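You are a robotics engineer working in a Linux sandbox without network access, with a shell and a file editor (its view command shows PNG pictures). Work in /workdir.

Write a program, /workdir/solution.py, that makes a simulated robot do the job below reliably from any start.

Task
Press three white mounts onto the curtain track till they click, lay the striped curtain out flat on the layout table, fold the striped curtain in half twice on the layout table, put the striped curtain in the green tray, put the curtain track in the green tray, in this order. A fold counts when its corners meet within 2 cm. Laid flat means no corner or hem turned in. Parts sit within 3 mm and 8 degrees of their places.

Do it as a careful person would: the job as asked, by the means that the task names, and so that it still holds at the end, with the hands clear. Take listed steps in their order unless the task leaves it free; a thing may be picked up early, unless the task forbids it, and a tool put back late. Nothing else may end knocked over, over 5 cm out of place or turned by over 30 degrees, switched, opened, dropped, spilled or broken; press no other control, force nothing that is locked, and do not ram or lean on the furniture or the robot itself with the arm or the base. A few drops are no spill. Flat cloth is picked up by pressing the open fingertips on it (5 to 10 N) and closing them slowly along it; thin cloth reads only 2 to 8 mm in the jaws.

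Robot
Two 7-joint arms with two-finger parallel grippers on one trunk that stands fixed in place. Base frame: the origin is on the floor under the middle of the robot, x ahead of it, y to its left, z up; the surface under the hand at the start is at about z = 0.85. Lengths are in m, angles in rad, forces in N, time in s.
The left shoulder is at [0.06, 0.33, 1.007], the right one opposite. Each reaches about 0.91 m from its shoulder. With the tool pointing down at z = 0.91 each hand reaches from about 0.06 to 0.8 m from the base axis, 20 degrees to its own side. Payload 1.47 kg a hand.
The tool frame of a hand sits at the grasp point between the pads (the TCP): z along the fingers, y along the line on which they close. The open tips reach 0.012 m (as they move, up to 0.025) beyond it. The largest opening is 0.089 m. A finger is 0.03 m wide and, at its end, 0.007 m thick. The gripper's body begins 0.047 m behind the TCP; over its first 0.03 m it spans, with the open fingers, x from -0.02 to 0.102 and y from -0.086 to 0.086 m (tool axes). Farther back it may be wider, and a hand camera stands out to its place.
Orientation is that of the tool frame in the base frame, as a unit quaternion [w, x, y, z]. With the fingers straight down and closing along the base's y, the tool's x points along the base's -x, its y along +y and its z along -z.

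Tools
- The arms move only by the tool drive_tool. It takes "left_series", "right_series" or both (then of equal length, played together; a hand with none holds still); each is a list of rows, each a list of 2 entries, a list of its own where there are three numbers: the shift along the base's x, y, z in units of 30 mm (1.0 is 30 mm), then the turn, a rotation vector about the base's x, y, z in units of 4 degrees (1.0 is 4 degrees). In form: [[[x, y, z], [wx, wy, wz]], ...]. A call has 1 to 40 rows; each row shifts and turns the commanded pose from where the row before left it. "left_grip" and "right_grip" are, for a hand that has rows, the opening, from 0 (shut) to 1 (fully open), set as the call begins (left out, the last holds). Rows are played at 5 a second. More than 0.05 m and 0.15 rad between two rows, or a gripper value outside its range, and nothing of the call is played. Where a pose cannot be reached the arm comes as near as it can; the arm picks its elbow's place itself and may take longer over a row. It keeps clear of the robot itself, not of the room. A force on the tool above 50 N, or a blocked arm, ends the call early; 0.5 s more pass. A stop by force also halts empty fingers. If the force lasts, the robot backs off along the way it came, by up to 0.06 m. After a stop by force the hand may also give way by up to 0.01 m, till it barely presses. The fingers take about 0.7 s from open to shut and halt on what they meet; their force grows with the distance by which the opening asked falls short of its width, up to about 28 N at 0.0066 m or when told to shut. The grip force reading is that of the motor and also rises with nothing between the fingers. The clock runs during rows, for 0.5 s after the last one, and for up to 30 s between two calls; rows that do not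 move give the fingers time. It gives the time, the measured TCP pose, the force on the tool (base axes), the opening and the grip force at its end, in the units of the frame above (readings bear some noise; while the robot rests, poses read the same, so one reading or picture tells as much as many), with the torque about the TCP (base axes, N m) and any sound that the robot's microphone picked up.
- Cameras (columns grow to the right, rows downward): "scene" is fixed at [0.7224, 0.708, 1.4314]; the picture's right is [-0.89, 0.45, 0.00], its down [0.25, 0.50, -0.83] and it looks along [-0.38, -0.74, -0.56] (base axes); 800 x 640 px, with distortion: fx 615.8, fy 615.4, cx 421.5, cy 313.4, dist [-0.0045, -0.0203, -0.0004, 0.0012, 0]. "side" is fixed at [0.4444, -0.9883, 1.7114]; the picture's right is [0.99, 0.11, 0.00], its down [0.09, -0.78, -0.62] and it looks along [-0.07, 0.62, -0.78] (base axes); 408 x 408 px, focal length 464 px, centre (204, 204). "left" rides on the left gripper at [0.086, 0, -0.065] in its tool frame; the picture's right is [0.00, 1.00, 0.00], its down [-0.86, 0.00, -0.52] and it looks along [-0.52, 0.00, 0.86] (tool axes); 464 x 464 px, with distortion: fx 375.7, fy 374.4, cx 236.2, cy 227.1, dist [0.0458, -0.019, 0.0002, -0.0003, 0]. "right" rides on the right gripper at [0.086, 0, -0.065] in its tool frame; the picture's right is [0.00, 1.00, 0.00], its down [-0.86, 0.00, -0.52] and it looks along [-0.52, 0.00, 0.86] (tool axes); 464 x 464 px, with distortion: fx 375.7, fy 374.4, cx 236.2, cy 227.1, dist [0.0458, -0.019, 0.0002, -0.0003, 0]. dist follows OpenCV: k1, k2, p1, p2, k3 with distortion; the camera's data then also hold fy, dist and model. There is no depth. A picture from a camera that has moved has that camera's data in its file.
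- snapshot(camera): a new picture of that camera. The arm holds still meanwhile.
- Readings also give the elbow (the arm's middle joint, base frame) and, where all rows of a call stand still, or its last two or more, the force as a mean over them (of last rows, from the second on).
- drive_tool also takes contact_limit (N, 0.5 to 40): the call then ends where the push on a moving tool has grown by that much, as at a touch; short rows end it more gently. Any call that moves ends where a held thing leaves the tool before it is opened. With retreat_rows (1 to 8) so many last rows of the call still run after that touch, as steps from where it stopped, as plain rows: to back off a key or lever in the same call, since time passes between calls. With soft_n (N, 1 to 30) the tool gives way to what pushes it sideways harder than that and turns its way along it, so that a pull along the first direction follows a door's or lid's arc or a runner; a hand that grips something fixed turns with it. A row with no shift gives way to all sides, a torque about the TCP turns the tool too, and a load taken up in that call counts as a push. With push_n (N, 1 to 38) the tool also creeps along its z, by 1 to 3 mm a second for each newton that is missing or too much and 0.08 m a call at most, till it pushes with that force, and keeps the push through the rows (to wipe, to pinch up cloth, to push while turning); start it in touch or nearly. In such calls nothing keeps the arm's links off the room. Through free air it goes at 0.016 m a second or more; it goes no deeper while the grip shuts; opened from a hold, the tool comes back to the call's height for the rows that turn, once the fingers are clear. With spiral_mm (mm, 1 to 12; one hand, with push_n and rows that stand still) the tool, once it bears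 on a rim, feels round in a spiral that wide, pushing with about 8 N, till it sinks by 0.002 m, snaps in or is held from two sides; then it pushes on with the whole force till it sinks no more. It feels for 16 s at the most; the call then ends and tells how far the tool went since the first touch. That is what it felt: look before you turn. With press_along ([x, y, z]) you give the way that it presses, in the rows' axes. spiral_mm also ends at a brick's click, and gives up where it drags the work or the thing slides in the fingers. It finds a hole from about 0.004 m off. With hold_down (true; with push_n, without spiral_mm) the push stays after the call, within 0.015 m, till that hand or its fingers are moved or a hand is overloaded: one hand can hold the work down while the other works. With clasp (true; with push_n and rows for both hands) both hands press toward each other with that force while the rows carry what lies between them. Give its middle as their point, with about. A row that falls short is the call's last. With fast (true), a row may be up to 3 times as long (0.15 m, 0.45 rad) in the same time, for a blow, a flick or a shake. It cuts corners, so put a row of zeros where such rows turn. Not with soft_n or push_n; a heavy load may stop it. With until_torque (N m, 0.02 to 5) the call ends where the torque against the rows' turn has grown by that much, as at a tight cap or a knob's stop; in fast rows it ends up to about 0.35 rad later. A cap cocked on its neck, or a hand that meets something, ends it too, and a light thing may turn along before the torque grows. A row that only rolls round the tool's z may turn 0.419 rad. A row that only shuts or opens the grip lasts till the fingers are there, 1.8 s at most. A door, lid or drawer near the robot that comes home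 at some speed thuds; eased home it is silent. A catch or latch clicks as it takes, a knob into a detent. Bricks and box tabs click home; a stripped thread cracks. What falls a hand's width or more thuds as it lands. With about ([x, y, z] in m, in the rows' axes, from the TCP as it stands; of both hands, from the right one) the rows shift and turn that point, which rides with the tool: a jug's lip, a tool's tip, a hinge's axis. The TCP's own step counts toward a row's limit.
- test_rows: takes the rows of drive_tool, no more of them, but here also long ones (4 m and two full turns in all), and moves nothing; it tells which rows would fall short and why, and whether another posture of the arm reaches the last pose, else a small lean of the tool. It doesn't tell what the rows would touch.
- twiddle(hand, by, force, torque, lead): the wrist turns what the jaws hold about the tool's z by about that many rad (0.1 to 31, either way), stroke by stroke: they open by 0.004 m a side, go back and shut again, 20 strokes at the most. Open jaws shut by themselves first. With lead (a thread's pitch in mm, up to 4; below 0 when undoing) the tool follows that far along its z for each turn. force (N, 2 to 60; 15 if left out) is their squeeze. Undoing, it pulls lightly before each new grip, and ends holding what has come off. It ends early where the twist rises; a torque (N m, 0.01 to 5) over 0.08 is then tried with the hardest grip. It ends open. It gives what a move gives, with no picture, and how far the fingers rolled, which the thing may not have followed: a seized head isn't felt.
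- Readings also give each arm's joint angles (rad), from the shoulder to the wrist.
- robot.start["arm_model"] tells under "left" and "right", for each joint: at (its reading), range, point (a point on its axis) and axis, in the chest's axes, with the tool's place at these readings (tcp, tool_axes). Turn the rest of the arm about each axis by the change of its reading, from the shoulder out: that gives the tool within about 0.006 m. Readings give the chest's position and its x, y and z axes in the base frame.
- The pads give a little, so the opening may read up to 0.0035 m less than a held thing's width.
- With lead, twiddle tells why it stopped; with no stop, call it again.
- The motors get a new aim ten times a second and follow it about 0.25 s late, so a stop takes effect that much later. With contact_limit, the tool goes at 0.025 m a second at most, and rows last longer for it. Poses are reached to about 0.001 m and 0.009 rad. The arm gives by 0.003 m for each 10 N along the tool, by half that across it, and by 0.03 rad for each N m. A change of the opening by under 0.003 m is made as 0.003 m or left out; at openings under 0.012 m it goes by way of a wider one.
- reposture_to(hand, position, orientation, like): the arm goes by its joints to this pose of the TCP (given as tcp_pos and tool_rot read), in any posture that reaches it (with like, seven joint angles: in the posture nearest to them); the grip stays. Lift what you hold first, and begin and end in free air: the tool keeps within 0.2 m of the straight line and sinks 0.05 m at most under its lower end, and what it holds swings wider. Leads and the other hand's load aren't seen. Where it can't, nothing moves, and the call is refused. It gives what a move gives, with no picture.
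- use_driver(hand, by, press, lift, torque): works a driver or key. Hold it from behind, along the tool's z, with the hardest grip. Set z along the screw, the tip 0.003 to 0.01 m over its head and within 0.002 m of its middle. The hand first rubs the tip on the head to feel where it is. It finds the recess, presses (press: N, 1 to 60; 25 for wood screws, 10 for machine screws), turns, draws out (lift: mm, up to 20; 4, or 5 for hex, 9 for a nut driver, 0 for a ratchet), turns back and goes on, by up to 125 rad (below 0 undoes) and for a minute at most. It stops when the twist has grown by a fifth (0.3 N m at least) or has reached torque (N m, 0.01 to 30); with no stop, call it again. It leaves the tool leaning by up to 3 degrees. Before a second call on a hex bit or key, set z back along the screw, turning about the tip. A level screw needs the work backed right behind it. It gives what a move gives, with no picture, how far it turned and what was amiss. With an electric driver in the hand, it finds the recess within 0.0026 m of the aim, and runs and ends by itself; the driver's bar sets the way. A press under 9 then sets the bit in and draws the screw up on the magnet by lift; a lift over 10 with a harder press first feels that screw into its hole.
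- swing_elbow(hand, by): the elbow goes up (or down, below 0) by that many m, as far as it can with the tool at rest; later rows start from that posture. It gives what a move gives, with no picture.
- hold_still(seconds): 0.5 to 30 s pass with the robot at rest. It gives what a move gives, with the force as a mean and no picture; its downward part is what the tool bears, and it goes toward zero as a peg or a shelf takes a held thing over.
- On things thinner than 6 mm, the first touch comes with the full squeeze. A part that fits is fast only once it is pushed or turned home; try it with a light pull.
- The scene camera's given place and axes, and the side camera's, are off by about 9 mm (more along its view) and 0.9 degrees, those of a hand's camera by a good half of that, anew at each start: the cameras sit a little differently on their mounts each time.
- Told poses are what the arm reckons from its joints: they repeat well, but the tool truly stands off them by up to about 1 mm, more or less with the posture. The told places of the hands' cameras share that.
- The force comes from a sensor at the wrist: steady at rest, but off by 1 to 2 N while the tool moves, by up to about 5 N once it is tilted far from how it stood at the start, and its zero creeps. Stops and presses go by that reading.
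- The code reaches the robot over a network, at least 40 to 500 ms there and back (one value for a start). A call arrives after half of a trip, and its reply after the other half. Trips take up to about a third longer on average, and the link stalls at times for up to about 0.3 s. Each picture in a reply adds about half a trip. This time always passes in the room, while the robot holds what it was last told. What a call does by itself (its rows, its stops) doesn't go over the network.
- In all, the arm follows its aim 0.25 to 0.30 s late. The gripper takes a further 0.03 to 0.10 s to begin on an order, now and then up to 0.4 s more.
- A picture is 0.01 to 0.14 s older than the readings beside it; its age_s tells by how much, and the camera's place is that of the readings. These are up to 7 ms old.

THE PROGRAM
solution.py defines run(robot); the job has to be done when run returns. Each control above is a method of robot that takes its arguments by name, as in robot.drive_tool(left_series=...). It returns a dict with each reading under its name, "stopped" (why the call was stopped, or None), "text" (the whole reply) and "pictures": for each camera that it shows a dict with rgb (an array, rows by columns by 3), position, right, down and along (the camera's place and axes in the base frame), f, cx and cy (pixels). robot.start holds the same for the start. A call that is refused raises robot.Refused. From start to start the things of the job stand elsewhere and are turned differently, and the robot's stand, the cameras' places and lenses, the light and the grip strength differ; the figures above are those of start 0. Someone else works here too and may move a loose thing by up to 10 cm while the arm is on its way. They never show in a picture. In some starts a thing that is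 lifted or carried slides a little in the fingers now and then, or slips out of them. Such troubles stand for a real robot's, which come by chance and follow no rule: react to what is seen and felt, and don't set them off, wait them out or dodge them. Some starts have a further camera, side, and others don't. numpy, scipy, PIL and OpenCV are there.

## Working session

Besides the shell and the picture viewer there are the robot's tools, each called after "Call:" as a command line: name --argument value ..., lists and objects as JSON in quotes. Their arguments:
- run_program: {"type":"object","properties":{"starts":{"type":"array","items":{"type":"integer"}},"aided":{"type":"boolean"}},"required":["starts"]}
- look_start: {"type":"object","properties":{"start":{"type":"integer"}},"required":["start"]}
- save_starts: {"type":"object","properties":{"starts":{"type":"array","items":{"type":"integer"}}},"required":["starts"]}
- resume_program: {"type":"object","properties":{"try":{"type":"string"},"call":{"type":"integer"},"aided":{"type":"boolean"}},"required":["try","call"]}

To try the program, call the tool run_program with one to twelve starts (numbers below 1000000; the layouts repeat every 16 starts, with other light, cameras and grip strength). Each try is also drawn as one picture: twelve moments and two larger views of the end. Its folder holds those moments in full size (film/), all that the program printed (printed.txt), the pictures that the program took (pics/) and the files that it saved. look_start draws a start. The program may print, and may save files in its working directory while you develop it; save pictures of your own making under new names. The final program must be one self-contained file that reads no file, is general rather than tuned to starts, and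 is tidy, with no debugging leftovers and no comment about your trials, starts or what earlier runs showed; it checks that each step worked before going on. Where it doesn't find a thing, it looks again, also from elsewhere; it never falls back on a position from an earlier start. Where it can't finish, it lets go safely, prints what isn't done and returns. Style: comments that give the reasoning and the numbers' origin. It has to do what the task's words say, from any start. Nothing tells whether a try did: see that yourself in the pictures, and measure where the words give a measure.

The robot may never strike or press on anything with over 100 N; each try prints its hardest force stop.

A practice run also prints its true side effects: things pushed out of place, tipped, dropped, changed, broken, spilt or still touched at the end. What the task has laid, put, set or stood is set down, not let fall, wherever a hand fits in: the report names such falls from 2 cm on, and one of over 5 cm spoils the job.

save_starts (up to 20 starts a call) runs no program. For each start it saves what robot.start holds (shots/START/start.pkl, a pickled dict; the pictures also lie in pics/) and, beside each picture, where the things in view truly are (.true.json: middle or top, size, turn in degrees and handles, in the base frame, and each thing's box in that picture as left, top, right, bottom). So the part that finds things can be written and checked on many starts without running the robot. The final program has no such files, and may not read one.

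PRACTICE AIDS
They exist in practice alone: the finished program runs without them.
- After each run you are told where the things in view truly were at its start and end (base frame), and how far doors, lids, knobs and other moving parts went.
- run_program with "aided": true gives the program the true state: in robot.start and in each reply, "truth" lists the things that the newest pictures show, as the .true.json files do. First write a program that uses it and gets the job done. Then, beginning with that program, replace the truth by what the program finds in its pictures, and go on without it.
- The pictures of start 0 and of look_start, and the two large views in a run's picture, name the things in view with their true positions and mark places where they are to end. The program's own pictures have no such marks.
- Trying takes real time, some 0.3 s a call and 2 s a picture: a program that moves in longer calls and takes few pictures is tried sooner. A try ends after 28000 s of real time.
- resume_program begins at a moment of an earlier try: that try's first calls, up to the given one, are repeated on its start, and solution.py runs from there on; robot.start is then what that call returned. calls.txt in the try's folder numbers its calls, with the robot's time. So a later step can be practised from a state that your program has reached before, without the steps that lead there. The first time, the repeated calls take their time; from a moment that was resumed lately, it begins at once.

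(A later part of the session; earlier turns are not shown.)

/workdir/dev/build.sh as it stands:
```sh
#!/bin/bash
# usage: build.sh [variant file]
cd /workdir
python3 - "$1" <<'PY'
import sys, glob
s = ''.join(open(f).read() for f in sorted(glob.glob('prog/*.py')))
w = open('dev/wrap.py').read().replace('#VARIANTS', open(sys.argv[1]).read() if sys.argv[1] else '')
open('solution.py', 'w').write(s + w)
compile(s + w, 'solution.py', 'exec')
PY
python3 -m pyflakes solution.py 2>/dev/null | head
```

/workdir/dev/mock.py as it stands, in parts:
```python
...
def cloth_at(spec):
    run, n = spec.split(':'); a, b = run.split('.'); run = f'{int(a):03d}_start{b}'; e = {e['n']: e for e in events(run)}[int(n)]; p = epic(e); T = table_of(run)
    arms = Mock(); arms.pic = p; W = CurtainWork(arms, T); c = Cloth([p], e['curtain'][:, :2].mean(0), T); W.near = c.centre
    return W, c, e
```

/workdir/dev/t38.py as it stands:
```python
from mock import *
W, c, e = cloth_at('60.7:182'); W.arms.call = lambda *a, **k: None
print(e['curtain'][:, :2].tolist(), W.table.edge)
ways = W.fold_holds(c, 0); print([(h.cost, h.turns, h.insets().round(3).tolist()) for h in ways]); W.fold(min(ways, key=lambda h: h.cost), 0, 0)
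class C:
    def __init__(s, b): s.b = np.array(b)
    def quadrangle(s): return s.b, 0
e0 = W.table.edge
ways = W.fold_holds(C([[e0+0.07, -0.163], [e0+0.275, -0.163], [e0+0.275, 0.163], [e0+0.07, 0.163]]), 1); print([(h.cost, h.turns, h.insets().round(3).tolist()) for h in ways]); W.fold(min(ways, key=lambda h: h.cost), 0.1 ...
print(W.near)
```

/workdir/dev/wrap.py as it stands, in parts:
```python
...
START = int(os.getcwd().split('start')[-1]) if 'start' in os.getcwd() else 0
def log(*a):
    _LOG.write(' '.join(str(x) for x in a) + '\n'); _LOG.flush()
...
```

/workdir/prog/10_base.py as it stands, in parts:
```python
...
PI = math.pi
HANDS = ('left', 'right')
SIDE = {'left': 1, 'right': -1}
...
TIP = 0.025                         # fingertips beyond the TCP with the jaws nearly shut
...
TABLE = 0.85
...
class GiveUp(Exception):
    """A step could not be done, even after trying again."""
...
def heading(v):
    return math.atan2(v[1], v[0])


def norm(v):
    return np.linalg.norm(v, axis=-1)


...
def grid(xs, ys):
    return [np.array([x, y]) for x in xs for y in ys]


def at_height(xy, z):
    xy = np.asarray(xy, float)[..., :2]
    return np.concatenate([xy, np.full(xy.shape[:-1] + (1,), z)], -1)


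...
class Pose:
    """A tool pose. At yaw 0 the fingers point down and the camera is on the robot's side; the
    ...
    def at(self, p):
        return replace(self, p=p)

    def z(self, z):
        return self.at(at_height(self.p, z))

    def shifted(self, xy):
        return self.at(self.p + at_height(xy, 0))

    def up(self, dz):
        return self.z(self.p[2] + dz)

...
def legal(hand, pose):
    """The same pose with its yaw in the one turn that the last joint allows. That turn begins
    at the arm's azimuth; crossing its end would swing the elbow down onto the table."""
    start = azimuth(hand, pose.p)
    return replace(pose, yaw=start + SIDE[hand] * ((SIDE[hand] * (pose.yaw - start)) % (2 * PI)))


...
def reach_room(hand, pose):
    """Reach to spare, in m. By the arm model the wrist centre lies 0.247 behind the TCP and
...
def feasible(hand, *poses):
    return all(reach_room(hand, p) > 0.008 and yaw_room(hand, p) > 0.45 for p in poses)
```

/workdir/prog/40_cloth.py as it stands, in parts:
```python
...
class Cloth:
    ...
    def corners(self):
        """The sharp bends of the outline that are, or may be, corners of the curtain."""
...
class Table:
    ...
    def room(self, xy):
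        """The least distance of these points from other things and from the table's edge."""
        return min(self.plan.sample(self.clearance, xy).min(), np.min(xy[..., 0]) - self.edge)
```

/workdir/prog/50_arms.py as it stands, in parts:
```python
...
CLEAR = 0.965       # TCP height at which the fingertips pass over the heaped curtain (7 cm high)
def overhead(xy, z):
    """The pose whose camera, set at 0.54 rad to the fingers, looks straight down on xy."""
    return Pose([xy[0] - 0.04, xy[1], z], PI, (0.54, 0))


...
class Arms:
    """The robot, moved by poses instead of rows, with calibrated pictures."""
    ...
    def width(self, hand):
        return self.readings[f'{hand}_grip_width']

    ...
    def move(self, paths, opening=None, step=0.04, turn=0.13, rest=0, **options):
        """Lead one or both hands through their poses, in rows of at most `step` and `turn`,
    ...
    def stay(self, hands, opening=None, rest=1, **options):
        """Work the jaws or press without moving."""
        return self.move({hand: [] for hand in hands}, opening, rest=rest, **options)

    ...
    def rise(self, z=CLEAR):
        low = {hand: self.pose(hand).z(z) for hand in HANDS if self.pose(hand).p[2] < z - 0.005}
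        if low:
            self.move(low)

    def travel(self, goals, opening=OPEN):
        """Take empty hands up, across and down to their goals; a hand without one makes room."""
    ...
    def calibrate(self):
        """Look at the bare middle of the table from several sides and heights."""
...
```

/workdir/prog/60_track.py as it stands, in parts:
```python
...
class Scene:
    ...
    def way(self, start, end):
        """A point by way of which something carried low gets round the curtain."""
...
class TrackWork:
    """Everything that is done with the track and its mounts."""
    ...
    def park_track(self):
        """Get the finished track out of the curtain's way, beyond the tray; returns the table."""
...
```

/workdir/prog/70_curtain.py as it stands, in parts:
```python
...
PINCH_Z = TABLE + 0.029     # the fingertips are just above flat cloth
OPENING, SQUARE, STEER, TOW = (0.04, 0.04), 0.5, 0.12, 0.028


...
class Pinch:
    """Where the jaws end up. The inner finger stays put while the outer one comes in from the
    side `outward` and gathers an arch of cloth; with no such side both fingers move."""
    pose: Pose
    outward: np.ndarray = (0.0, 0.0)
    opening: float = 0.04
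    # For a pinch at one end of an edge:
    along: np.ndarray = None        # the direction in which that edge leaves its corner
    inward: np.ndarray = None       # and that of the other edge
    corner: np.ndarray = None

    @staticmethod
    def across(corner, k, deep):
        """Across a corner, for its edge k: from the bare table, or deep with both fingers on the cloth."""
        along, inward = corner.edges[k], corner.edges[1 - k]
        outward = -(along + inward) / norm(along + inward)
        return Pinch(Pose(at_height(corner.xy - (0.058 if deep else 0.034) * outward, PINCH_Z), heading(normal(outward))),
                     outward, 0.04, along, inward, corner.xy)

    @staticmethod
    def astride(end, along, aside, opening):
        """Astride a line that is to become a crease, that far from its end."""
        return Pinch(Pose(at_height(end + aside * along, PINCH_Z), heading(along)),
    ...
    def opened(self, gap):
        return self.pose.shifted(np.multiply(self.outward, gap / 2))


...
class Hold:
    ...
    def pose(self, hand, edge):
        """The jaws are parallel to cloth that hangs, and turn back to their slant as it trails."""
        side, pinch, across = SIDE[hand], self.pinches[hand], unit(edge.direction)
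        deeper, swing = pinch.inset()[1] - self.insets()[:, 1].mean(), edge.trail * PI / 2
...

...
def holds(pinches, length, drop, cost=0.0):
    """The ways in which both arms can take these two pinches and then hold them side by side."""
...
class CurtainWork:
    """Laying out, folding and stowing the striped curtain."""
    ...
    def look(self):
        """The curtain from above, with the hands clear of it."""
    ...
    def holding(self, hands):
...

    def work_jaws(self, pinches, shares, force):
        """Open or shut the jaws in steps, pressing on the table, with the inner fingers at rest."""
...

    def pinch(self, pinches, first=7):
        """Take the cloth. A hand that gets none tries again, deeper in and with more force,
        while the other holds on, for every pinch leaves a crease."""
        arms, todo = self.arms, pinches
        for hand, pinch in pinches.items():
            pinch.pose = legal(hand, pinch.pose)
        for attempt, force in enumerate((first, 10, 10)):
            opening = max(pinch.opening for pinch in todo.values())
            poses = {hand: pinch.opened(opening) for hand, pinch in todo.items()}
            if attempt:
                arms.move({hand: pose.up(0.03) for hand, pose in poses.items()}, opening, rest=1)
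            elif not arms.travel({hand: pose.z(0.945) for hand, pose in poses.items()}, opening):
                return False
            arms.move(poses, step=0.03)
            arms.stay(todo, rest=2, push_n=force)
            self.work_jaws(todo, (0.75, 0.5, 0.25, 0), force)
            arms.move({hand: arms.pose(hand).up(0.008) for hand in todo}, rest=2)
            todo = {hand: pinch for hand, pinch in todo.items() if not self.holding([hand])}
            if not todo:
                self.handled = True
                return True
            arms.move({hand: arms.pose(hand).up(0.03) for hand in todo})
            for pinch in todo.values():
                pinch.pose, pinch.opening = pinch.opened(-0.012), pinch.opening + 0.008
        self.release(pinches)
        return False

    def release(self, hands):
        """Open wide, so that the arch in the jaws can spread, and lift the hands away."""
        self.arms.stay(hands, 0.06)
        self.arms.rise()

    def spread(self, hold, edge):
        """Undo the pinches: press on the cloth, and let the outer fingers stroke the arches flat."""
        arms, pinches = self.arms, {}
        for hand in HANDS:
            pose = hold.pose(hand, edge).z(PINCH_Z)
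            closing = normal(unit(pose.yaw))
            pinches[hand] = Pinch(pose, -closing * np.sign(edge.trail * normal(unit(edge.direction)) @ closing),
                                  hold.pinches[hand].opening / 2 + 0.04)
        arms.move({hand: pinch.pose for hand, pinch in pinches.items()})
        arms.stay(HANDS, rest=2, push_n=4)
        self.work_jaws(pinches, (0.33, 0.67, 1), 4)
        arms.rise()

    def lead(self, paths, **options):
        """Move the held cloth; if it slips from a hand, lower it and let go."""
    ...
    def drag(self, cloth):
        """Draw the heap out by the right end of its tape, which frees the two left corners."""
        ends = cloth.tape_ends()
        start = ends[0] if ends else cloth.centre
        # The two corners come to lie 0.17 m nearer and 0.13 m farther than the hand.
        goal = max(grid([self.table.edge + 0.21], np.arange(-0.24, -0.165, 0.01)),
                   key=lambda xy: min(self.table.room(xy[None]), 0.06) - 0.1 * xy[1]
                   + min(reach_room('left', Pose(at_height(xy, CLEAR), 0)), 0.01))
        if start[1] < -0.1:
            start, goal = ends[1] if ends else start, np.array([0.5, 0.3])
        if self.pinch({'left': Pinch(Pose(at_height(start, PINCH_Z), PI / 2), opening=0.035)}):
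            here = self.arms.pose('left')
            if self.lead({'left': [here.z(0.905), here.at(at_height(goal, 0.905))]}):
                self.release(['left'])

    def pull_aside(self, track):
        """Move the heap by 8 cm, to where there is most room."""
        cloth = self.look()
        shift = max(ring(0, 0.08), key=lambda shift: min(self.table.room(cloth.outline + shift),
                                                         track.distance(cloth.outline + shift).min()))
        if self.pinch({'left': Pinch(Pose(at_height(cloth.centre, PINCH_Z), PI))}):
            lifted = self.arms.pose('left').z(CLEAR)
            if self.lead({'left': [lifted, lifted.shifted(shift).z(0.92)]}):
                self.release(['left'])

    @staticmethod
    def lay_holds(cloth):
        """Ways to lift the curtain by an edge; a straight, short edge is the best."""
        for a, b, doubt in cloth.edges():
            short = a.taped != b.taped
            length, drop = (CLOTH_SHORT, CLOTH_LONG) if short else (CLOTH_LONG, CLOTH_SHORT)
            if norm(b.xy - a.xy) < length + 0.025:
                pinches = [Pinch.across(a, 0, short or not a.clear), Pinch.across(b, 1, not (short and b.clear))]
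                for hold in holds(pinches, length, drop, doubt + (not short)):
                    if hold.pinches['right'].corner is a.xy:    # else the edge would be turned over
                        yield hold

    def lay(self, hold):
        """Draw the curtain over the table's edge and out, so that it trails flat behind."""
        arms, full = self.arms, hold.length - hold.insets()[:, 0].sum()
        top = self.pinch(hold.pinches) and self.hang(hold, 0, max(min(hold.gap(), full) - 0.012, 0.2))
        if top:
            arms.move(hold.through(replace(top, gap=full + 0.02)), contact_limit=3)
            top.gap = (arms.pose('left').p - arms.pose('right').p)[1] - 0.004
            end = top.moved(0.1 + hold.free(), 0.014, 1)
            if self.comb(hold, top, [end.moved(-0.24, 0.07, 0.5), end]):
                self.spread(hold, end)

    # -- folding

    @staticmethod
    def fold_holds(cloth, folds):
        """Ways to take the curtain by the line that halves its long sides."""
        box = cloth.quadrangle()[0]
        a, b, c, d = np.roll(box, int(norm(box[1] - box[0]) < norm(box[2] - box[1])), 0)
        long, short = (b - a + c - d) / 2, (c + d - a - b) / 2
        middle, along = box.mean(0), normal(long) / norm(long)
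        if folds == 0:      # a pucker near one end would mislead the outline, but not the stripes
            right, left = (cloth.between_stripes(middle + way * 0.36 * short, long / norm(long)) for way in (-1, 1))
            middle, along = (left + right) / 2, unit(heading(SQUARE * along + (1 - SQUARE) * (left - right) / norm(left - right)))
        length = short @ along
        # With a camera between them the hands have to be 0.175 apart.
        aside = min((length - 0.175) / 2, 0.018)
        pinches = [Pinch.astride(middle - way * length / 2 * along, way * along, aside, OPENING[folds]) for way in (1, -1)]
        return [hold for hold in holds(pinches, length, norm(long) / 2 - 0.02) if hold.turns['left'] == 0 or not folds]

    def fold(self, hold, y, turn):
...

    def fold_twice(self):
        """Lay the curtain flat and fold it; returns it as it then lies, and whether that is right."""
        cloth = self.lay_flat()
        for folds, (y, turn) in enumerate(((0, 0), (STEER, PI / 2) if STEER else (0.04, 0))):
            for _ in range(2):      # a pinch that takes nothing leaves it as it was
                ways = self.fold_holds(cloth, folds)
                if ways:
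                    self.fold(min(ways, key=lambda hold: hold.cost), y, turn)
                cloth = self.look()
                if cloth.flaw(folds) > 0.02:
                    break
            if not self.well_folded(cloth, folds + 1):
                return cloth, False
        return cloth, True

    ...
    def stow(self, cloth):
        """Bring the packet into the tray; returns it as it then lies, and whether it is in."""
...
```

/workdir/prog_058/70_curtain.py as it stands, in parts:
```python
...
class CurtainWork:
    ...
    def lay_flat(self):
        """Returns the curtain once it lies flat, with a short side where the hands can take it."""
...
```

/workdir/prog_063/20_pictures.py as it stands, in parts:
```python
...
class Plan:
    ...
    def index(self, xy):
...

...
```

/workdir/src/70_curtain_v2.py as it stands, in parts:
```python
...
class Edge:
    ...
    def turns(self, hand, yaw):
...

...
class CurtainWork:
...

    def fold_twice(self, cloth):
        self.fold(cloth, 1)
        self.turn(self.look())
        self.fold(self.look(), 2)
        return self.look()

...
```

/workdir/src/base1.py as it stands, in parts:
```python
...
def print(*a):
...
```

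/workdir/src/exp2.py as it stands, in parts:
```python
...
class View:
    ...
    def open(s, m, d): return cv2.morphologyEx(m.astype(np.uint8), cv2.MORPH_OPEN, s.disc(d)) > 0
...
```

```bash
cd /workdir; cp -r prog prog_064; python3 - <<'E'
import re
s = open('prog/70_curtain.py').read()
s = s.replace('''OPENING, SQUARE, STEER, TOW = (0.04, 0.04), 0.5, 0.12, 0.028
''', '''OPENING, SQUARE, STEER, TOW, TWIST = (0.037, 0.044), 0, 0.12, 0.024, ((0, 0), (0, -0.3))
''')
s = s.replace('''    corner: np.ndarray = None

    @staticmethod
    def across''', '''    corner: np.ndarray = None
    twist: float = 0.0              # added to the yaw while the jaws shut
    bite: tuple = (0.0007, 0.02)    # what the shut jaws should read

    @staticmethod
    def across''')
s = s.replace('''        return self.pose.shifted(np.multiply(self.outward, gap / 2))
''', '''        return replace(self.pose, yaw=self.pose.yaw + self.twist).shifted(np.multiply(self.outward, gap / 2))
''')
s = s.replace('''            todo = {hand: pinch for hand, pinch in todo.items() if not self.holding([hand])}
            if not todo:
                self.handled = True
                return True
            arms.move({hand: arms.pose(hand).up(0.03) for hand in todo})
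            for pinch in todo.values():
                pinch.pose, pinch.opening = pinch.opened(-0.012), pinch.opening + 0.008
''', '''            todo = {hand: pinch for hand, pinch in todo.items() if not pinch.bite[0] < arms.width(hand) < pinch.bite[1]}
            if not todo:
                self.handled = True
                return True
            if self.holding(todo):
                self.unpinch(todo, force)
            arms.move({hand: arms.pose(hand).up(0.03) for hand in todo})
            for pinch in todo.values():
                pinch.pose, pinch.opening = pinch.pose.shifted(np.multiply(pinch.outward, -0.006)), pinch.opening + 0.008
                pinch.twist = -pinch.twist
''')
s = s.replace('''    def release(self, hands):''', '''    def unpinch(self, pinches, force=4):
        """Press on the cloth, and let the opening fingers stroke the arches flat."""
        self.arms.move({hand: pinch.opened(0) for hand, pinch in pinches.items()})
        self.arms.stay(pinches, rest=2, push_n=force)
        self.work_jaws(pinches, (0.33, 0.67, 1), force)

    def release(self, hands):''')
s = s.replace('''        """Undo the pinches: press on the cloth, and let the outer fingers stroke the arches flat."""
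        arms, pinches = self.arms, {}''', '''        """Undo the pinches of an edge that has been drawn out."""
        pinches = {}''')
s = s.replace('''        arms.move({hand: pinch.pose for hand, pinch in pinches.items()})
        arms.stay(HANDS, rest=2, push_n=4)
        self.work_jaws(pinches, (0.33, 0.67, 1), 4)
        arms.rise()
''', '''        self.unpinch(pinches)
        self.arms.rise()
''')
s = s.replace('''        # The two corners come to lie 0.17 m nearer and 0.13 m farther than the hand.
        goal = max(grid([self.table.edge + 0.21], np.arange(-0.24, -0.165, 0.01)),
                   key=lambda xy: min(self.table.room(xy[None]), 0.06) - 0.1 * xy[1]
                   + min(reach_room('left', Pose(at_height(xy, CLEAR), 0)), 0.01))
        if start[1] < -0.1:
            start, goal = ends[1] if ends else start, np.array([0.5, 0.3])
        if self.pinch({'left': Pinch(Pose(at_height(start, PINCH_Z), PI / 2), opening=0.035)}):
            here = self.arms.pose('left')
            if self.lead({'left': [here.z(0.905), here.at(at_height(goal, 0.905))]}):
                self.release(['left'])
''', '''        if self.pinch({'left': Pinch(Pose(at_height(start, PINCH_Z), PI / 2), opening=0.035)}):
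            here = self.arms.pose('left')
            if self.lead({'left': [here.z(0.905), here.at(at_height(self.far_side('left'), 0.905))]}):
                self.release(['left'])

    def far_side(self, hand):
        """The farthest that this hand can draw the curtain toward the other's side. The corners
        that trail come to lie 0.17 m nearer and 0.13 m farther than the hand."""
        return max(grid([self.table.edge + 0.21], np.arange(-0.24, -0.165, 0.01) * SIDE[hand]),
                   key=lambda xy: min(self.table.room(xy[None]), 0.06) + 0.1 * abs(xy[1])
                   + min(reach_room(hand, Pose(at_height(xy, CLEAR), 0)), 0.01))

    def shake_out(self, cloth, attempt):
        """Lift the curtain by one corner till its folds fall open, and draw it out sideways.
        The jaws open so little that they get the top layer alone."""
        ways = [(2 * corner.clear + corner.taped + (hand == 'left') * 1.5, hand, pinch)
                for corner in cloth.corners() for hand in HANDS for half_turn in (0, PI)
                for pinch in [Pinch.across(corner, 0, True)]
                for pinch.pose in [replace(pinch.pose, yaw=pinch.pose.yaw + half_turn)]
                if feasible(hand, pinch.pose, pinch.opened(0.04))]
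        if not ways:
            return self.drag(cloth)
        _, hand, pinch = max(ways, key=lambda way: way[0])
        pinch.opening = 0.03
        if not self.pinch({hand: pinch}):
            return
        outward = np.array([0.0, -SIDE[hand]])
        end = legal(hand, Pose(at_height(self.far_side(hand), PINCH_Z), pinch.pose.yaw + heading(outward) - heading(pinch.outward)))
        top = end.at([self.table.edge + 0.16, end.p[1] + 0.46 * SIDE[hand], TABLE + TIP + 0.42])
        self.near = (top.p + end.p)[:2] / 2
        if self.lead({hand: [pinch.pose.z(0.95), top]}, rest=3) and self.lead({hand: [end.shifted(-0.12 * outward).up(0.04), end.up(0.012)]}):
            self.unpinch({hand: Pinch(end, outward, 0.055)})
            self.arms.rise()
''')
s = s.replace('''    # -- folding
''', '''    def lay_flat(self, fresh):
        """The curtain lying flat, where it can be folded. `fresh`: it has not been folded yet."""
        laid = not fresh
        for attempt in range(14):
            cloth = self.look()
            flaw = cloth.flaw()
            if flaw < 0.016 + 0.001 * attempt and self.fold_holds(cloth, 0):
                return cloth
            # A corner that is turned in stays so if it is pinched, so what has been laid out
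            # once already is taken only by corners that are beyond doubt.
            ways = [hold for hold in self.lay_holds(cloth) if not laid or hold.cost < 1.5 and flaw < 0.08]
            if not self.handled:
                self.drag(cloth)
            elif ways:
                self.lay(min(ways, key=lambda hold: hold.cost))
            else:
                self.shake_out(cloth, attempt)
            laid = self.handled and bool(ways) and attempt > 0
        raise GiveUp('the curtain does not lie flat')

    # -- folding
''')
s = s.replace('''        return [hold for hold in holds(pinches, length, norm(long) / 2 - 0.02) if hold.turns['left'] == 0 or not folds]
''', '''        ways = [hold for hold in holds(pinches, length, norm(long) / 2 - 0.02) if hold.turns['left'] == 0 or not folds]
        for hold in ways:
            for hand, twist in zip(HANDS, TWIST[folds]):
                hold.pinches[hand].twist = twist
            if folds:
                min(hold.pinches.values(), key=lambda pinch: pinch.corner[0]).bite = 0.0026, 0.006
        return ways
''')
s = s.replace('''    def fold_twice(self):
        """Lay the curtain flat and fold it; returns it as it then lies, and whether that is right."""
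        cloth = self.lay_flat()
''', '''    def fold_twice(self, cloth):
        """Fold the flat curtain; returns it as it then lies, and whether that is right."""
''')
open('prog/70_curtain.py', 'w').write(s)
E
cat > dev/var19.py <<'E'
# folds, shake out, folds again, tow; real track stage first
class Late(Exception): pass
def close(self, cloth, z):
    self.arms.travel({'left': overhead((cloth.centre[0] - 0.03, cloth.centre[1]), z)}); self.arms.look('left')
def gaps(name):
    t = [t for t in PROXY.truth or [] if t['name'] == 'striped curtain']
    if t:
        c = np.array(t[0]['own_corners']); g = [int(1000 * norm(c[i] - c[j])) for i in range(4) for j in range(i) if norm(c[i] - c[j]) < 0.12]
        print(f'{name} {g}', end='; '); return g
def well_folded(self, cloth, folds):
    log('> checked', folds); close(self, cloth, 1.15 if folds == 1 else 1.07)
    log('FOLD', folds, gaps(f'F{folds}'))
    return cloth.flaw(folds) < 0.05
CurtainWork.well_folded = well_folded
_call = Arms.call
def call(self, *a, **k):
    if PROXY.clock > LIMIT: raise Late()
    return _call(self, *a, **k)
Arms.call = call
LIMIT = 300
for _n in ('drag', 'lay', 'shake_out', 'unpinch'):
    def _d(fn, n=_n):
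        def g(*a, **k): print(n[0], end=''); return fn(*a, **k)
        return g
    setattr(CurtainWork, _n, _d(getattr(CurtainWork, _n)))
STARTS = [3, 7, 13, 14, 16, 17, 18, 20, 22, 24, 25, 26]
def run(robot):
    global OPENING, SQUARE, STEER, TOW, LIMIT, K, TWIST
    K = STARTS.index(START)
    arms = Arms(robot); arms.calibrate(); work = TrackWork(arms)
    try:
        curtain = CurtainWork(arms, work.park_track()); print('parked at %d;' % PROXY.clock, end=' '); LIMIT = PROXY.clock + 480
        d = dict(curtain.table.__dict__); d['plan'] = dict(d['plan'].__dict__)
        import pickle; pickle.dump((arms.errors, d), open('state.pkl', 'wb'))
        for cycle in range(2):
            k = K + cycle
            STEER = (0.12, 0)[k % 2]
            SQUARE, t1 = ((0, (0, 0)), (0, (0, 0)), (0.7, (0.3, -0.3)), (0, (0, 0)), (0, (0, 0)), (0.7, (-0.3, 0.3)))[(K // 2 + 2 * cycle) % 6]
            TWIST = t1, ((0.3, -0.3), (0, -0.3), (0, 0.3))[(K // 2 + K // 6 + cycle) % 3]
            print('\n', SQUARE, STEER, TWIST, end=' '); log('VAR', SQUARE, STEER, TWIST)
            cloth = curtain.lay_flat(not cycle); print(' flaw %.3f' % cloth.flaw(), end='; ')
            cloth, ok = curtain.fold_twice(cloth); print('t%d' % PROXY.clock, end='; ')
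        if ok:
            cloth, ok = curtain.stow(cloth); gaps('tray'); print(ok, 't%d' % PROXY.clock)
    except GiveUp as t: print('Not done', t)
    except Late: return print('late')
E
dev/build.sh dev/var19.py; cd dev; cat t21.py | head -20
```

```text
from off import *
def table_of(run):
    p = f'/workdir/runs/{run}/table.pkl'
    if not os.path.exists(p):
        ev = events(run); k = [i for i, e in enumerate(ev) if any(a.startswith('< cloth') for a in e['after'])][0]
        sv = [i for i, e in enumerate(ev[:k]) if any(a.startswith('< scene') for a in e['after'])][-1]
        T = Table([epic(e) for e in ev[sv - 2:sv + 1]]); d = dict(T.__dict__); d['plan'] = dict(T.plan.__dict__); pickle.dump(d, open(p, 'wb'))
    d = pickle.load(open(p, 'rb')); T = Table.__new__(Table); T.__dict__.update(d); T.plan = Plan.__new__(Plan); T.plan.__dict__.update(d['plan']); return T
def show(c, p, e, half=0.25, W=460):
    im = plan_rgb(c.plan, [p], TABLE + 0.002); im[c.tape] = im[c.tape] // 2 + np.array([0, 100, 0], np.uint8)
    for q in c.outline[c.sure][::2]: cv2.circle(im, px(c.plan, q), 0, (0, 0, 0))
    for k in c.corners(): cv2.circle(im, px(c.plan, k.xy), 8, (0, 255, 255), 2)
    i, j = np.round(c.plan.index((c.outline.min(0) + c.outline.max(0)) / 2)).astype(int); n = int(half * 1000)
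    im = cv2.copyMakeBorder(im, n, n, n, n, cv2.BORDER_CONSTANT)[i:i + 2 * n, j:j + 2 * n]
    return tag(cv2.resize(flip(im), (W, W)), p.name)
if __name__ == '__main__':
    ims = []
    for spec in sys.argv[1:]:
        run, ns = spec.split(':'); a, b = run.split('.'); run = f'{int(a):03d}_start{b}'; ev = {e['n']: e for e in events(run)}
        for n in ns.split(','):
```

```bash
cd /workdir; python3 - <<'E'
s = open('prog/70_curtain.py').read()
s = s.replace('''            if not self.handled:
                self.drag(cloth)
            elif ways:
                self.lay(min(ways, key=lambda hold: hold.cost))
            else:
                self.shake_out(cloth, attempt)
            laid = self.handled and bool(ways) and attempt > 0
''', '''            laid = self.handled and bool(ways)
            if laid:
                self.lay(min(ways, key=lambda hold: hold.cost))
            elif self.handled:
                self.shake_out(cloth, attempt)
            else:
                self.drag(cloth)
''')
open('prog/70_curtain.py', 'w').write(s)
E
dev/build.sh dev/var19.py; cd dev; head -12 off.py; for r in 063_start7 063_start14 064_start3; do grep -B12 "> checked" ../runs/$r/log.txt | grep snaps | cut -c1-40; done
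cat > t41.py <<'E'
from mock import *
for spec in sys.argv[1:]:
    W, c, e = cloth_at(spec); W.arms.call = lambda *a, **k: None; W.handled = True
    print(spec, e['curtain'][:, :2].round(3).tolist(), W.table.edge, [(k.xy.round(3).tolist(), k.clear, k.taped) for k in c.corners()])
    W.shake_out(c, 0)
E
```

```text
# offline helpers: load saved pictures as Picture objects
import sys, glob, os, json, re, pickle, time, ast
sys.path.insert(0, '/workdir')
for _f in sorted(glob.glob('/workdir/prog/*.py')): exec(compile(open(_f).read(), _f, 'exec'))
def log(*a):
    if os.environ.get('V'): print(*a)
from tools import load, tag, highs
from mont import mont
def tool_of(d):
    r, dn, al = (np.array(d[k], float) for k in ('right', 'down', 'along'))
    x = -0.857 * dn - 0.515 * al; z = -0.515 * dn + 0.857 * al
    p = d['position'] - 0.086 * x + 0.065 * z
[180 snaps  {'camera': 'left'} t=286 rea
[200 snaps  {'camera': 'left'} t=321 rea
[181 snaps  {'camera': 'left'} t=330 rea
[201 snaps  {'camera': 'left'} t=364 rea
[224 snaps  {'camera': 'left'} t=334 rea
[426 snaps  {'camera': 'left'} t=578 rea
```

```bash
cd /workdir/dev; python3 t41.py 63.7:180 63.7:200 63.14:201 64.16:164
```

```text
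63.7:180 [[0.325, 0.155], [0.336, 0.153], [0.345, -0.176], [0.347, -0.175]] 0.252 [([0.347, -0.177], True, np.True_), ([0.548, -0.164], False, np.True_), ([0.529, 0.168], False, np.False_), ([0.327, 0.154], True, np.False_)]
 l [339, 331, 1073] yaw 3.01 room 3.01 0.276 r [330, -450, 1100] yaw -3.14 room 2.72 0.244 0.03
 l [356, 94, 1019] yaw 2.75 room 2.86 0.251 r [330, -450, 1100] yaw -3.14 room 2.72 0.244 0.03
 l [373, -143, 965] yaw 2.50 room 2.80 0.117 r [330, -450, 1100] yaw -3.14 room 2.72 0.244 0.03
 l [373, -143, 945] yaw 2.50 room 2.80 0.125 
 l [373, -143, 879] yaw 2.50 room 2.80 0.144 
 l [375, -140, 879] yaw 2.50 room 2.81 0.145 0.022
 l [377, -137, 879] yaw 2.50 room 2.81 0.146 0.015
 l [380, -134, 879] yaw 2.50 room 2.82 0.148 0.007
 l [382, -131, 879] yaw 2.50 room 2.83 0.149 0.0
 l [382, -131, 887] yaw 2.50 room 2.83 0.147 
 l [382, -131, 950] yaw 2.50 room 2.83 0.127 
 l [412, 240, 1295] yaw 3.14 room 2.89 0.042 
 l [462, -100, 919] yaw 3.14 room 2.32 0.112 
 l [462, -220, 891] yaw 3.14 room 2.20 0.030 
 l [462, -220, 879] yaw 3.14 room 2.20 0.032 
 l [462, -229, 879] yaw 3.14 room 2.19 0.025 0.018
 l [462, -238, 879] yaw 3.14 room 2.19 0.017 0.037
 l [462, -247, 879] yaw 3.14 room 2.18 0.010 0.055
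 l [462, -247, 965] yaw 3.14 room 2.18 -0.011 
63.7:200 [[0.334, 0.017], [0.346, 0.016], [0.334, 0.013], [0.342, 0.02]] 0.252 [([0.34, -0.142], False, np.False_), ([0.542, -0.146], False, np.False_), ([0.542, 0.021], False, np.False_), ([0.335, 0.017], True, np.False_)]
 l [337, 358, 1073] yaw 3.31 room 3.08 0.276 r [330, -450, 1100] yaw -3.14 room 2.72 0.244 0.03
 l [352, 173, 1019] yaw 3.63 room 2.16 0.285 r [330, -450, 1100] yaw -3.14 room 2.72 0.244 0.03
 l [367, -12, 965] yaw 3.96 room 1.48 0.214 r [330, -450, 1100] yaw -3.14 room 2.72 0.244 0.03
 l [367, -12, 945] yaw 3.96 room 1.48 0.223 
 l [367, -12, 879] yaw 3.96 room 1.48 0.247 
 l [370, -15, 879] yaw 3.96 room 1.48 0.244 0.022
 l [372, -17, 879] yaw 3.96 room 1.48 0.240 0.015
 l [375, -20, 879] yaw 3.96 room 1.49 0.237 0.007
 l [378, -22, 879] yaw 3.96 room 1.49 0.233 0.0
 l [378, -22, 887] yaw 3.96 room 1.49 0.231 
 l [378, -22, 950] yaw 3.96 room 1.49 0.207 
 l [412, 240, 1295] yaw -0.00 room 0.25 0.042 
 l [462, -100, 919] yaw -0.00 room 0.82 0.112 
 l [462, -220, 891] yaw -0.00 room 0.94 0.030 
 l [462, -220, 879] yaw -0.00 room 0.94 0.032 
 l [462, -229, 879] yaw -0.00 room 0.95 0.025 0.018
 l [462, -238, 879] yaw -0.00 room 0.96 0.017 0.037
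 l [462, -247, 879] yaw -0.00 room 0.96 0.010 0.055
 l [462, -247, 965] yaw -0.00 room 0.96 -0.011 
63.14:201 [[0.33, -0.065], [0.333, -0.049], [0.35, -0.064], [0.329, -0.057]] 0.25 [([0.33, -0.063], True, np.False_), ([0.494, -0.063], False, np.False_), ([0.491, 0.141], False, np.False_), ([0.328, 0.139], False, np.False_)]
 l [336, 354, 1073] yaw 2.99 room 2.90 0.277 r [330, -450, 1100] yaw -3.14 room 2.72 0.244 0.03
 l [348, 161, 1019] yaw 2.68 room 3.07 0.283 r [330, -450, 1100] yaw -3.14 room 2.72 0.244 0.03
 l [360, -32, 965] yaw 2.38 room 3.03 0.205 r [330, -450, 1100] yaw -3.14 room 2.72 0.244 0.03
 l [360, -32, 945] yaw 2.38 room 3.03 0.214 
 l [360, -32, 879] yaw 2.38 room 3.03 0.237 
 l [362, -30, 879] yaw 2.38 room 3.03 0.238 0.022
 l [365, -27, 879] yaw 2.38 room 3.04 0.238 0.015
 l [367, -24, 879] yaw 2.38 room 3.05 0.238 0.007
 l [370, -21, 879] yaw 2.38 room 3.06 0.239 0.0
 l [370, -21, 887] yaw 2.38 room 3.06 0.236 
 l [370, -21, 950] yaw 2.38 room 3.06 0.213 
 l [410, 240, 1295] yaw 3.14 room 2.89 0.043 
 l [460, -100, 919] yaw 3.14 room 2.32 0.114 
 l [460, -220, 891] yaw 3.14 room 2.20 0.031 
 l [460, -220, 879] yaw 3.14 room 2.20 0.033 
 l [460, -229, 879] yaw 3.14 room 2.19 0.026 0.018
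 l [460, -238, 879] yaw 3.14 room 2.18 0.019 0.037
 l [460, -247, 879] yaw 3.14 room 2.18 0.011 0.055
 l [460, -247, 965] yaw 3.14 room 2.18 -0.010 
64.16:164 [[0.606, 0.15], [0.211, 0.152], [0.197, -0.176], [0.554, -0.131]] 0.192 [([0.197, -0.177], True, np.True_), ([0.554, -0.176], np.False_, np.True_), ([0.606, -0.121], np.False_, np.False_), ([0.609, 0.153], True, np.False_), ([0.213, 0.152], True, np.False_)]
 l [309, 331, 1073] yaw 2.37 room 2.36 0.291 r [330, -450, 1100] yaw -3.14 room 2.72 0.244 0.03
 l [268, 93, 1019] yaw 0.82 room 1.67 0.297 r [330, -450, 1100] yaw -3.14 room 2.72 0.244 0.03
 l [226, -145, 965] yaw -0.73 room 0.51 0.176 r [330, -450, 1100] yaw -3.14 room 2.72 0.244 0.03
 l [226, -145, 945] yaw -0.73 room 0.51 0.184 
 l [226, -145, 879] yaw -0.73 room 0.51 0.206 
 l [228, -142, 879] yaw -0.73 room 0.50 0.208 0.022
 l [231, -139, 879] yaw -0.73 room 0.49 0.209 0.015
 l [233, -136, 879] yaw -0.73 room 0.49 0.211 0.007
 l [236, -133, 879] yaw -0.73 room 0.48 0.213 0.0
 l [236, -133, 887] yaw -0.73 room 0.48 0.211 
 l [236, -133, 950] yaw -0.73 room 0.48 0.188 
 l [352, 220, 1295] yaw 0.00 room 0.36 0.064 
 l [402, -120, 919] yaw 0.00 room 0.92 0.135 
 l [402, -240, 891] yaw 0.00 room 1.03 0.046 
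 l [402, -240, 879] yaw 0.00 room 1.03 0.048 
 l [402, -249, 879] yaw 0.00 room 1.04 0.041 0.018
 l [402, -258, 879] yaw 0.00 room 1.04 0.033 0.037
 l [402, -268, 879] yaw 0.00 room 1.05 0.025 0.055
 l [402, -268, 965] yaw 0.00 room 1.05 0.003 
```

```bash
cd /workdir; python3 - <<'E'
s = open('prog/70_curtain.py').read()
s = s.replace('''        end = legal(hand, Pose(at_height(self.far_side(hand), PINCH_Z), pinch.pose.yaw + heading(outward) - heading(pinch.outward)))
        top = end.at([self.table.edge + 0.16, end.p[1] + 0.46 * SIDE[hand], TABLE + TIP + 0.42])
''', '''        end = legal(hand, Pose(at_height(self.far_side(hand) - 0.025 * outward, PINCH_Z),
                               pinch.pose.yaw + heading(outward) - heading(pinch.outward)))
        top = Pose([self.table.edge + 0.16, end.p[1] + 0.44 * SIDE[hand], TABLE + TIP + 0.42], end.yaw + 0.3 * SIDE[hand])
''')
open('prog/70_curtain.py', 'w').write(s)
E
dev/build.sh dev/var19.py; cd dev; python3 t41.py 63.7:200 | tail -9;  python3 t38.py | tail -32
```

```text
 l [378, -22, 950] yaw 3.96 room 1.49 0.207 
 l [412, 245, 1295] yaw 0.30 room 0.54 0.042 
 l [462, -75, 919] yaw -0.00 room 0.79 0.129 
 l [462, -195, 891] yaw -0.00 room 0.92 0.049 
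 l [462, -195, 879] yaw -0.00 room 0.92 0.052 
 l [462, -204, 879] yaw -0.00 room 0.93 0.045 0.018
 l [462, -213, 879] yaw -0.00 room 0.93 0.037 0.037
 l [462, -222, 879] yaw -0.00 room 0.94 0.030 0.055
 l [462, -222, 965] yaw -0.00 room 0.94 0.008 
 l [512, 0, 887] yaw 3.14 room 2.51 0.149 r [337, 0, 887] yaw -3.44 room 1.97 0.272 
 r [337, 0, 879] yaw -3.44 room 1.97 0.275 
 r [337, 0, 879] yaw -3.44 room 1.97 0.275 0.015
 r [337, 0, 879] yaw -3.44 room 1.97 0.275 0.029
 r [337, 0, 879] yaw -3.44 room 1.97 0.275 0.044
 r [337, 0, 909] yaw -3.44 room 1.97 0.264 
 r [337, 0, 909] yaw -2.84 room 2.57 0.264 0.052
 r [337, 0, 879] yaw -2.84 room 2.57 0.275 
 r [337, 0, 879] yaw -2.84 room 2.57 0.275 0.039
 r [337, 0, 879] yaw -2.84 room 2.57 0.275 0.026
 r [337, 0, 879] yaw -2.84 room 2.57 0.275 0.013
 r [337, 0, 879] yaw -2.84 room 2.57 0.275 0.0
 r [337, 0, 887] yaw -2.84 room 2.57 0.272 
 r [337, 0, 879] yaw -2.84 room 2.57 0.275 
 r [337, 0, 879] yaw -2.84 room 2.57 0.275 0.017
 r [337, 0, 879] yaw -2.84 room 2.57 0.275 0.035
 r [337, 0, 879] yaw -2.84 room 2.57 0.275 0.052
 r [337, 0, 909] yaw -2.84 room 2.57 0.264 
 r [337, 0, 909] yaw -3.44 room 1.97 0.264 0.06
 r [337, 0, 879] yaw -3.44 room 1.97 0.275 
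 r [337, 0, 879] yaw -3.44 room 1.97 0.275 0.045
 r [337, 0, 879] yaw -3.44 room 1.97 0.275 0.03
 r [337, 0, 879] yaw -3.44 room 1.97 0.275 0.015
 r [337, 0, 879] yaw -3.44 room 1.97 0.275 0.0
 r [337, 0, 887] yaw -3.44 room 1.97 0.272 
 r [337, 0, 879] yaw -3.44 room 1.97 0.275 
 r [337, 0, 879] yaw -3.44 room 1.97 0.275 0.02
 r [337, 0, 879] yaw -3.44 room 1.97 0.275 0.04
 r [337, 0, 879] yaw -3.44 room 1.97 0.275 0.06
 r [337, 0, 909] yaw -3.44 room 1.97 0.264 
 l [512, 0, 965] yaw 3.14 room 2.51 0.124 r [337, 0, 965] yaw -3.44 room 1.97 0.239 
[ 4.18958340e-01 -1.02232498e-17]
```

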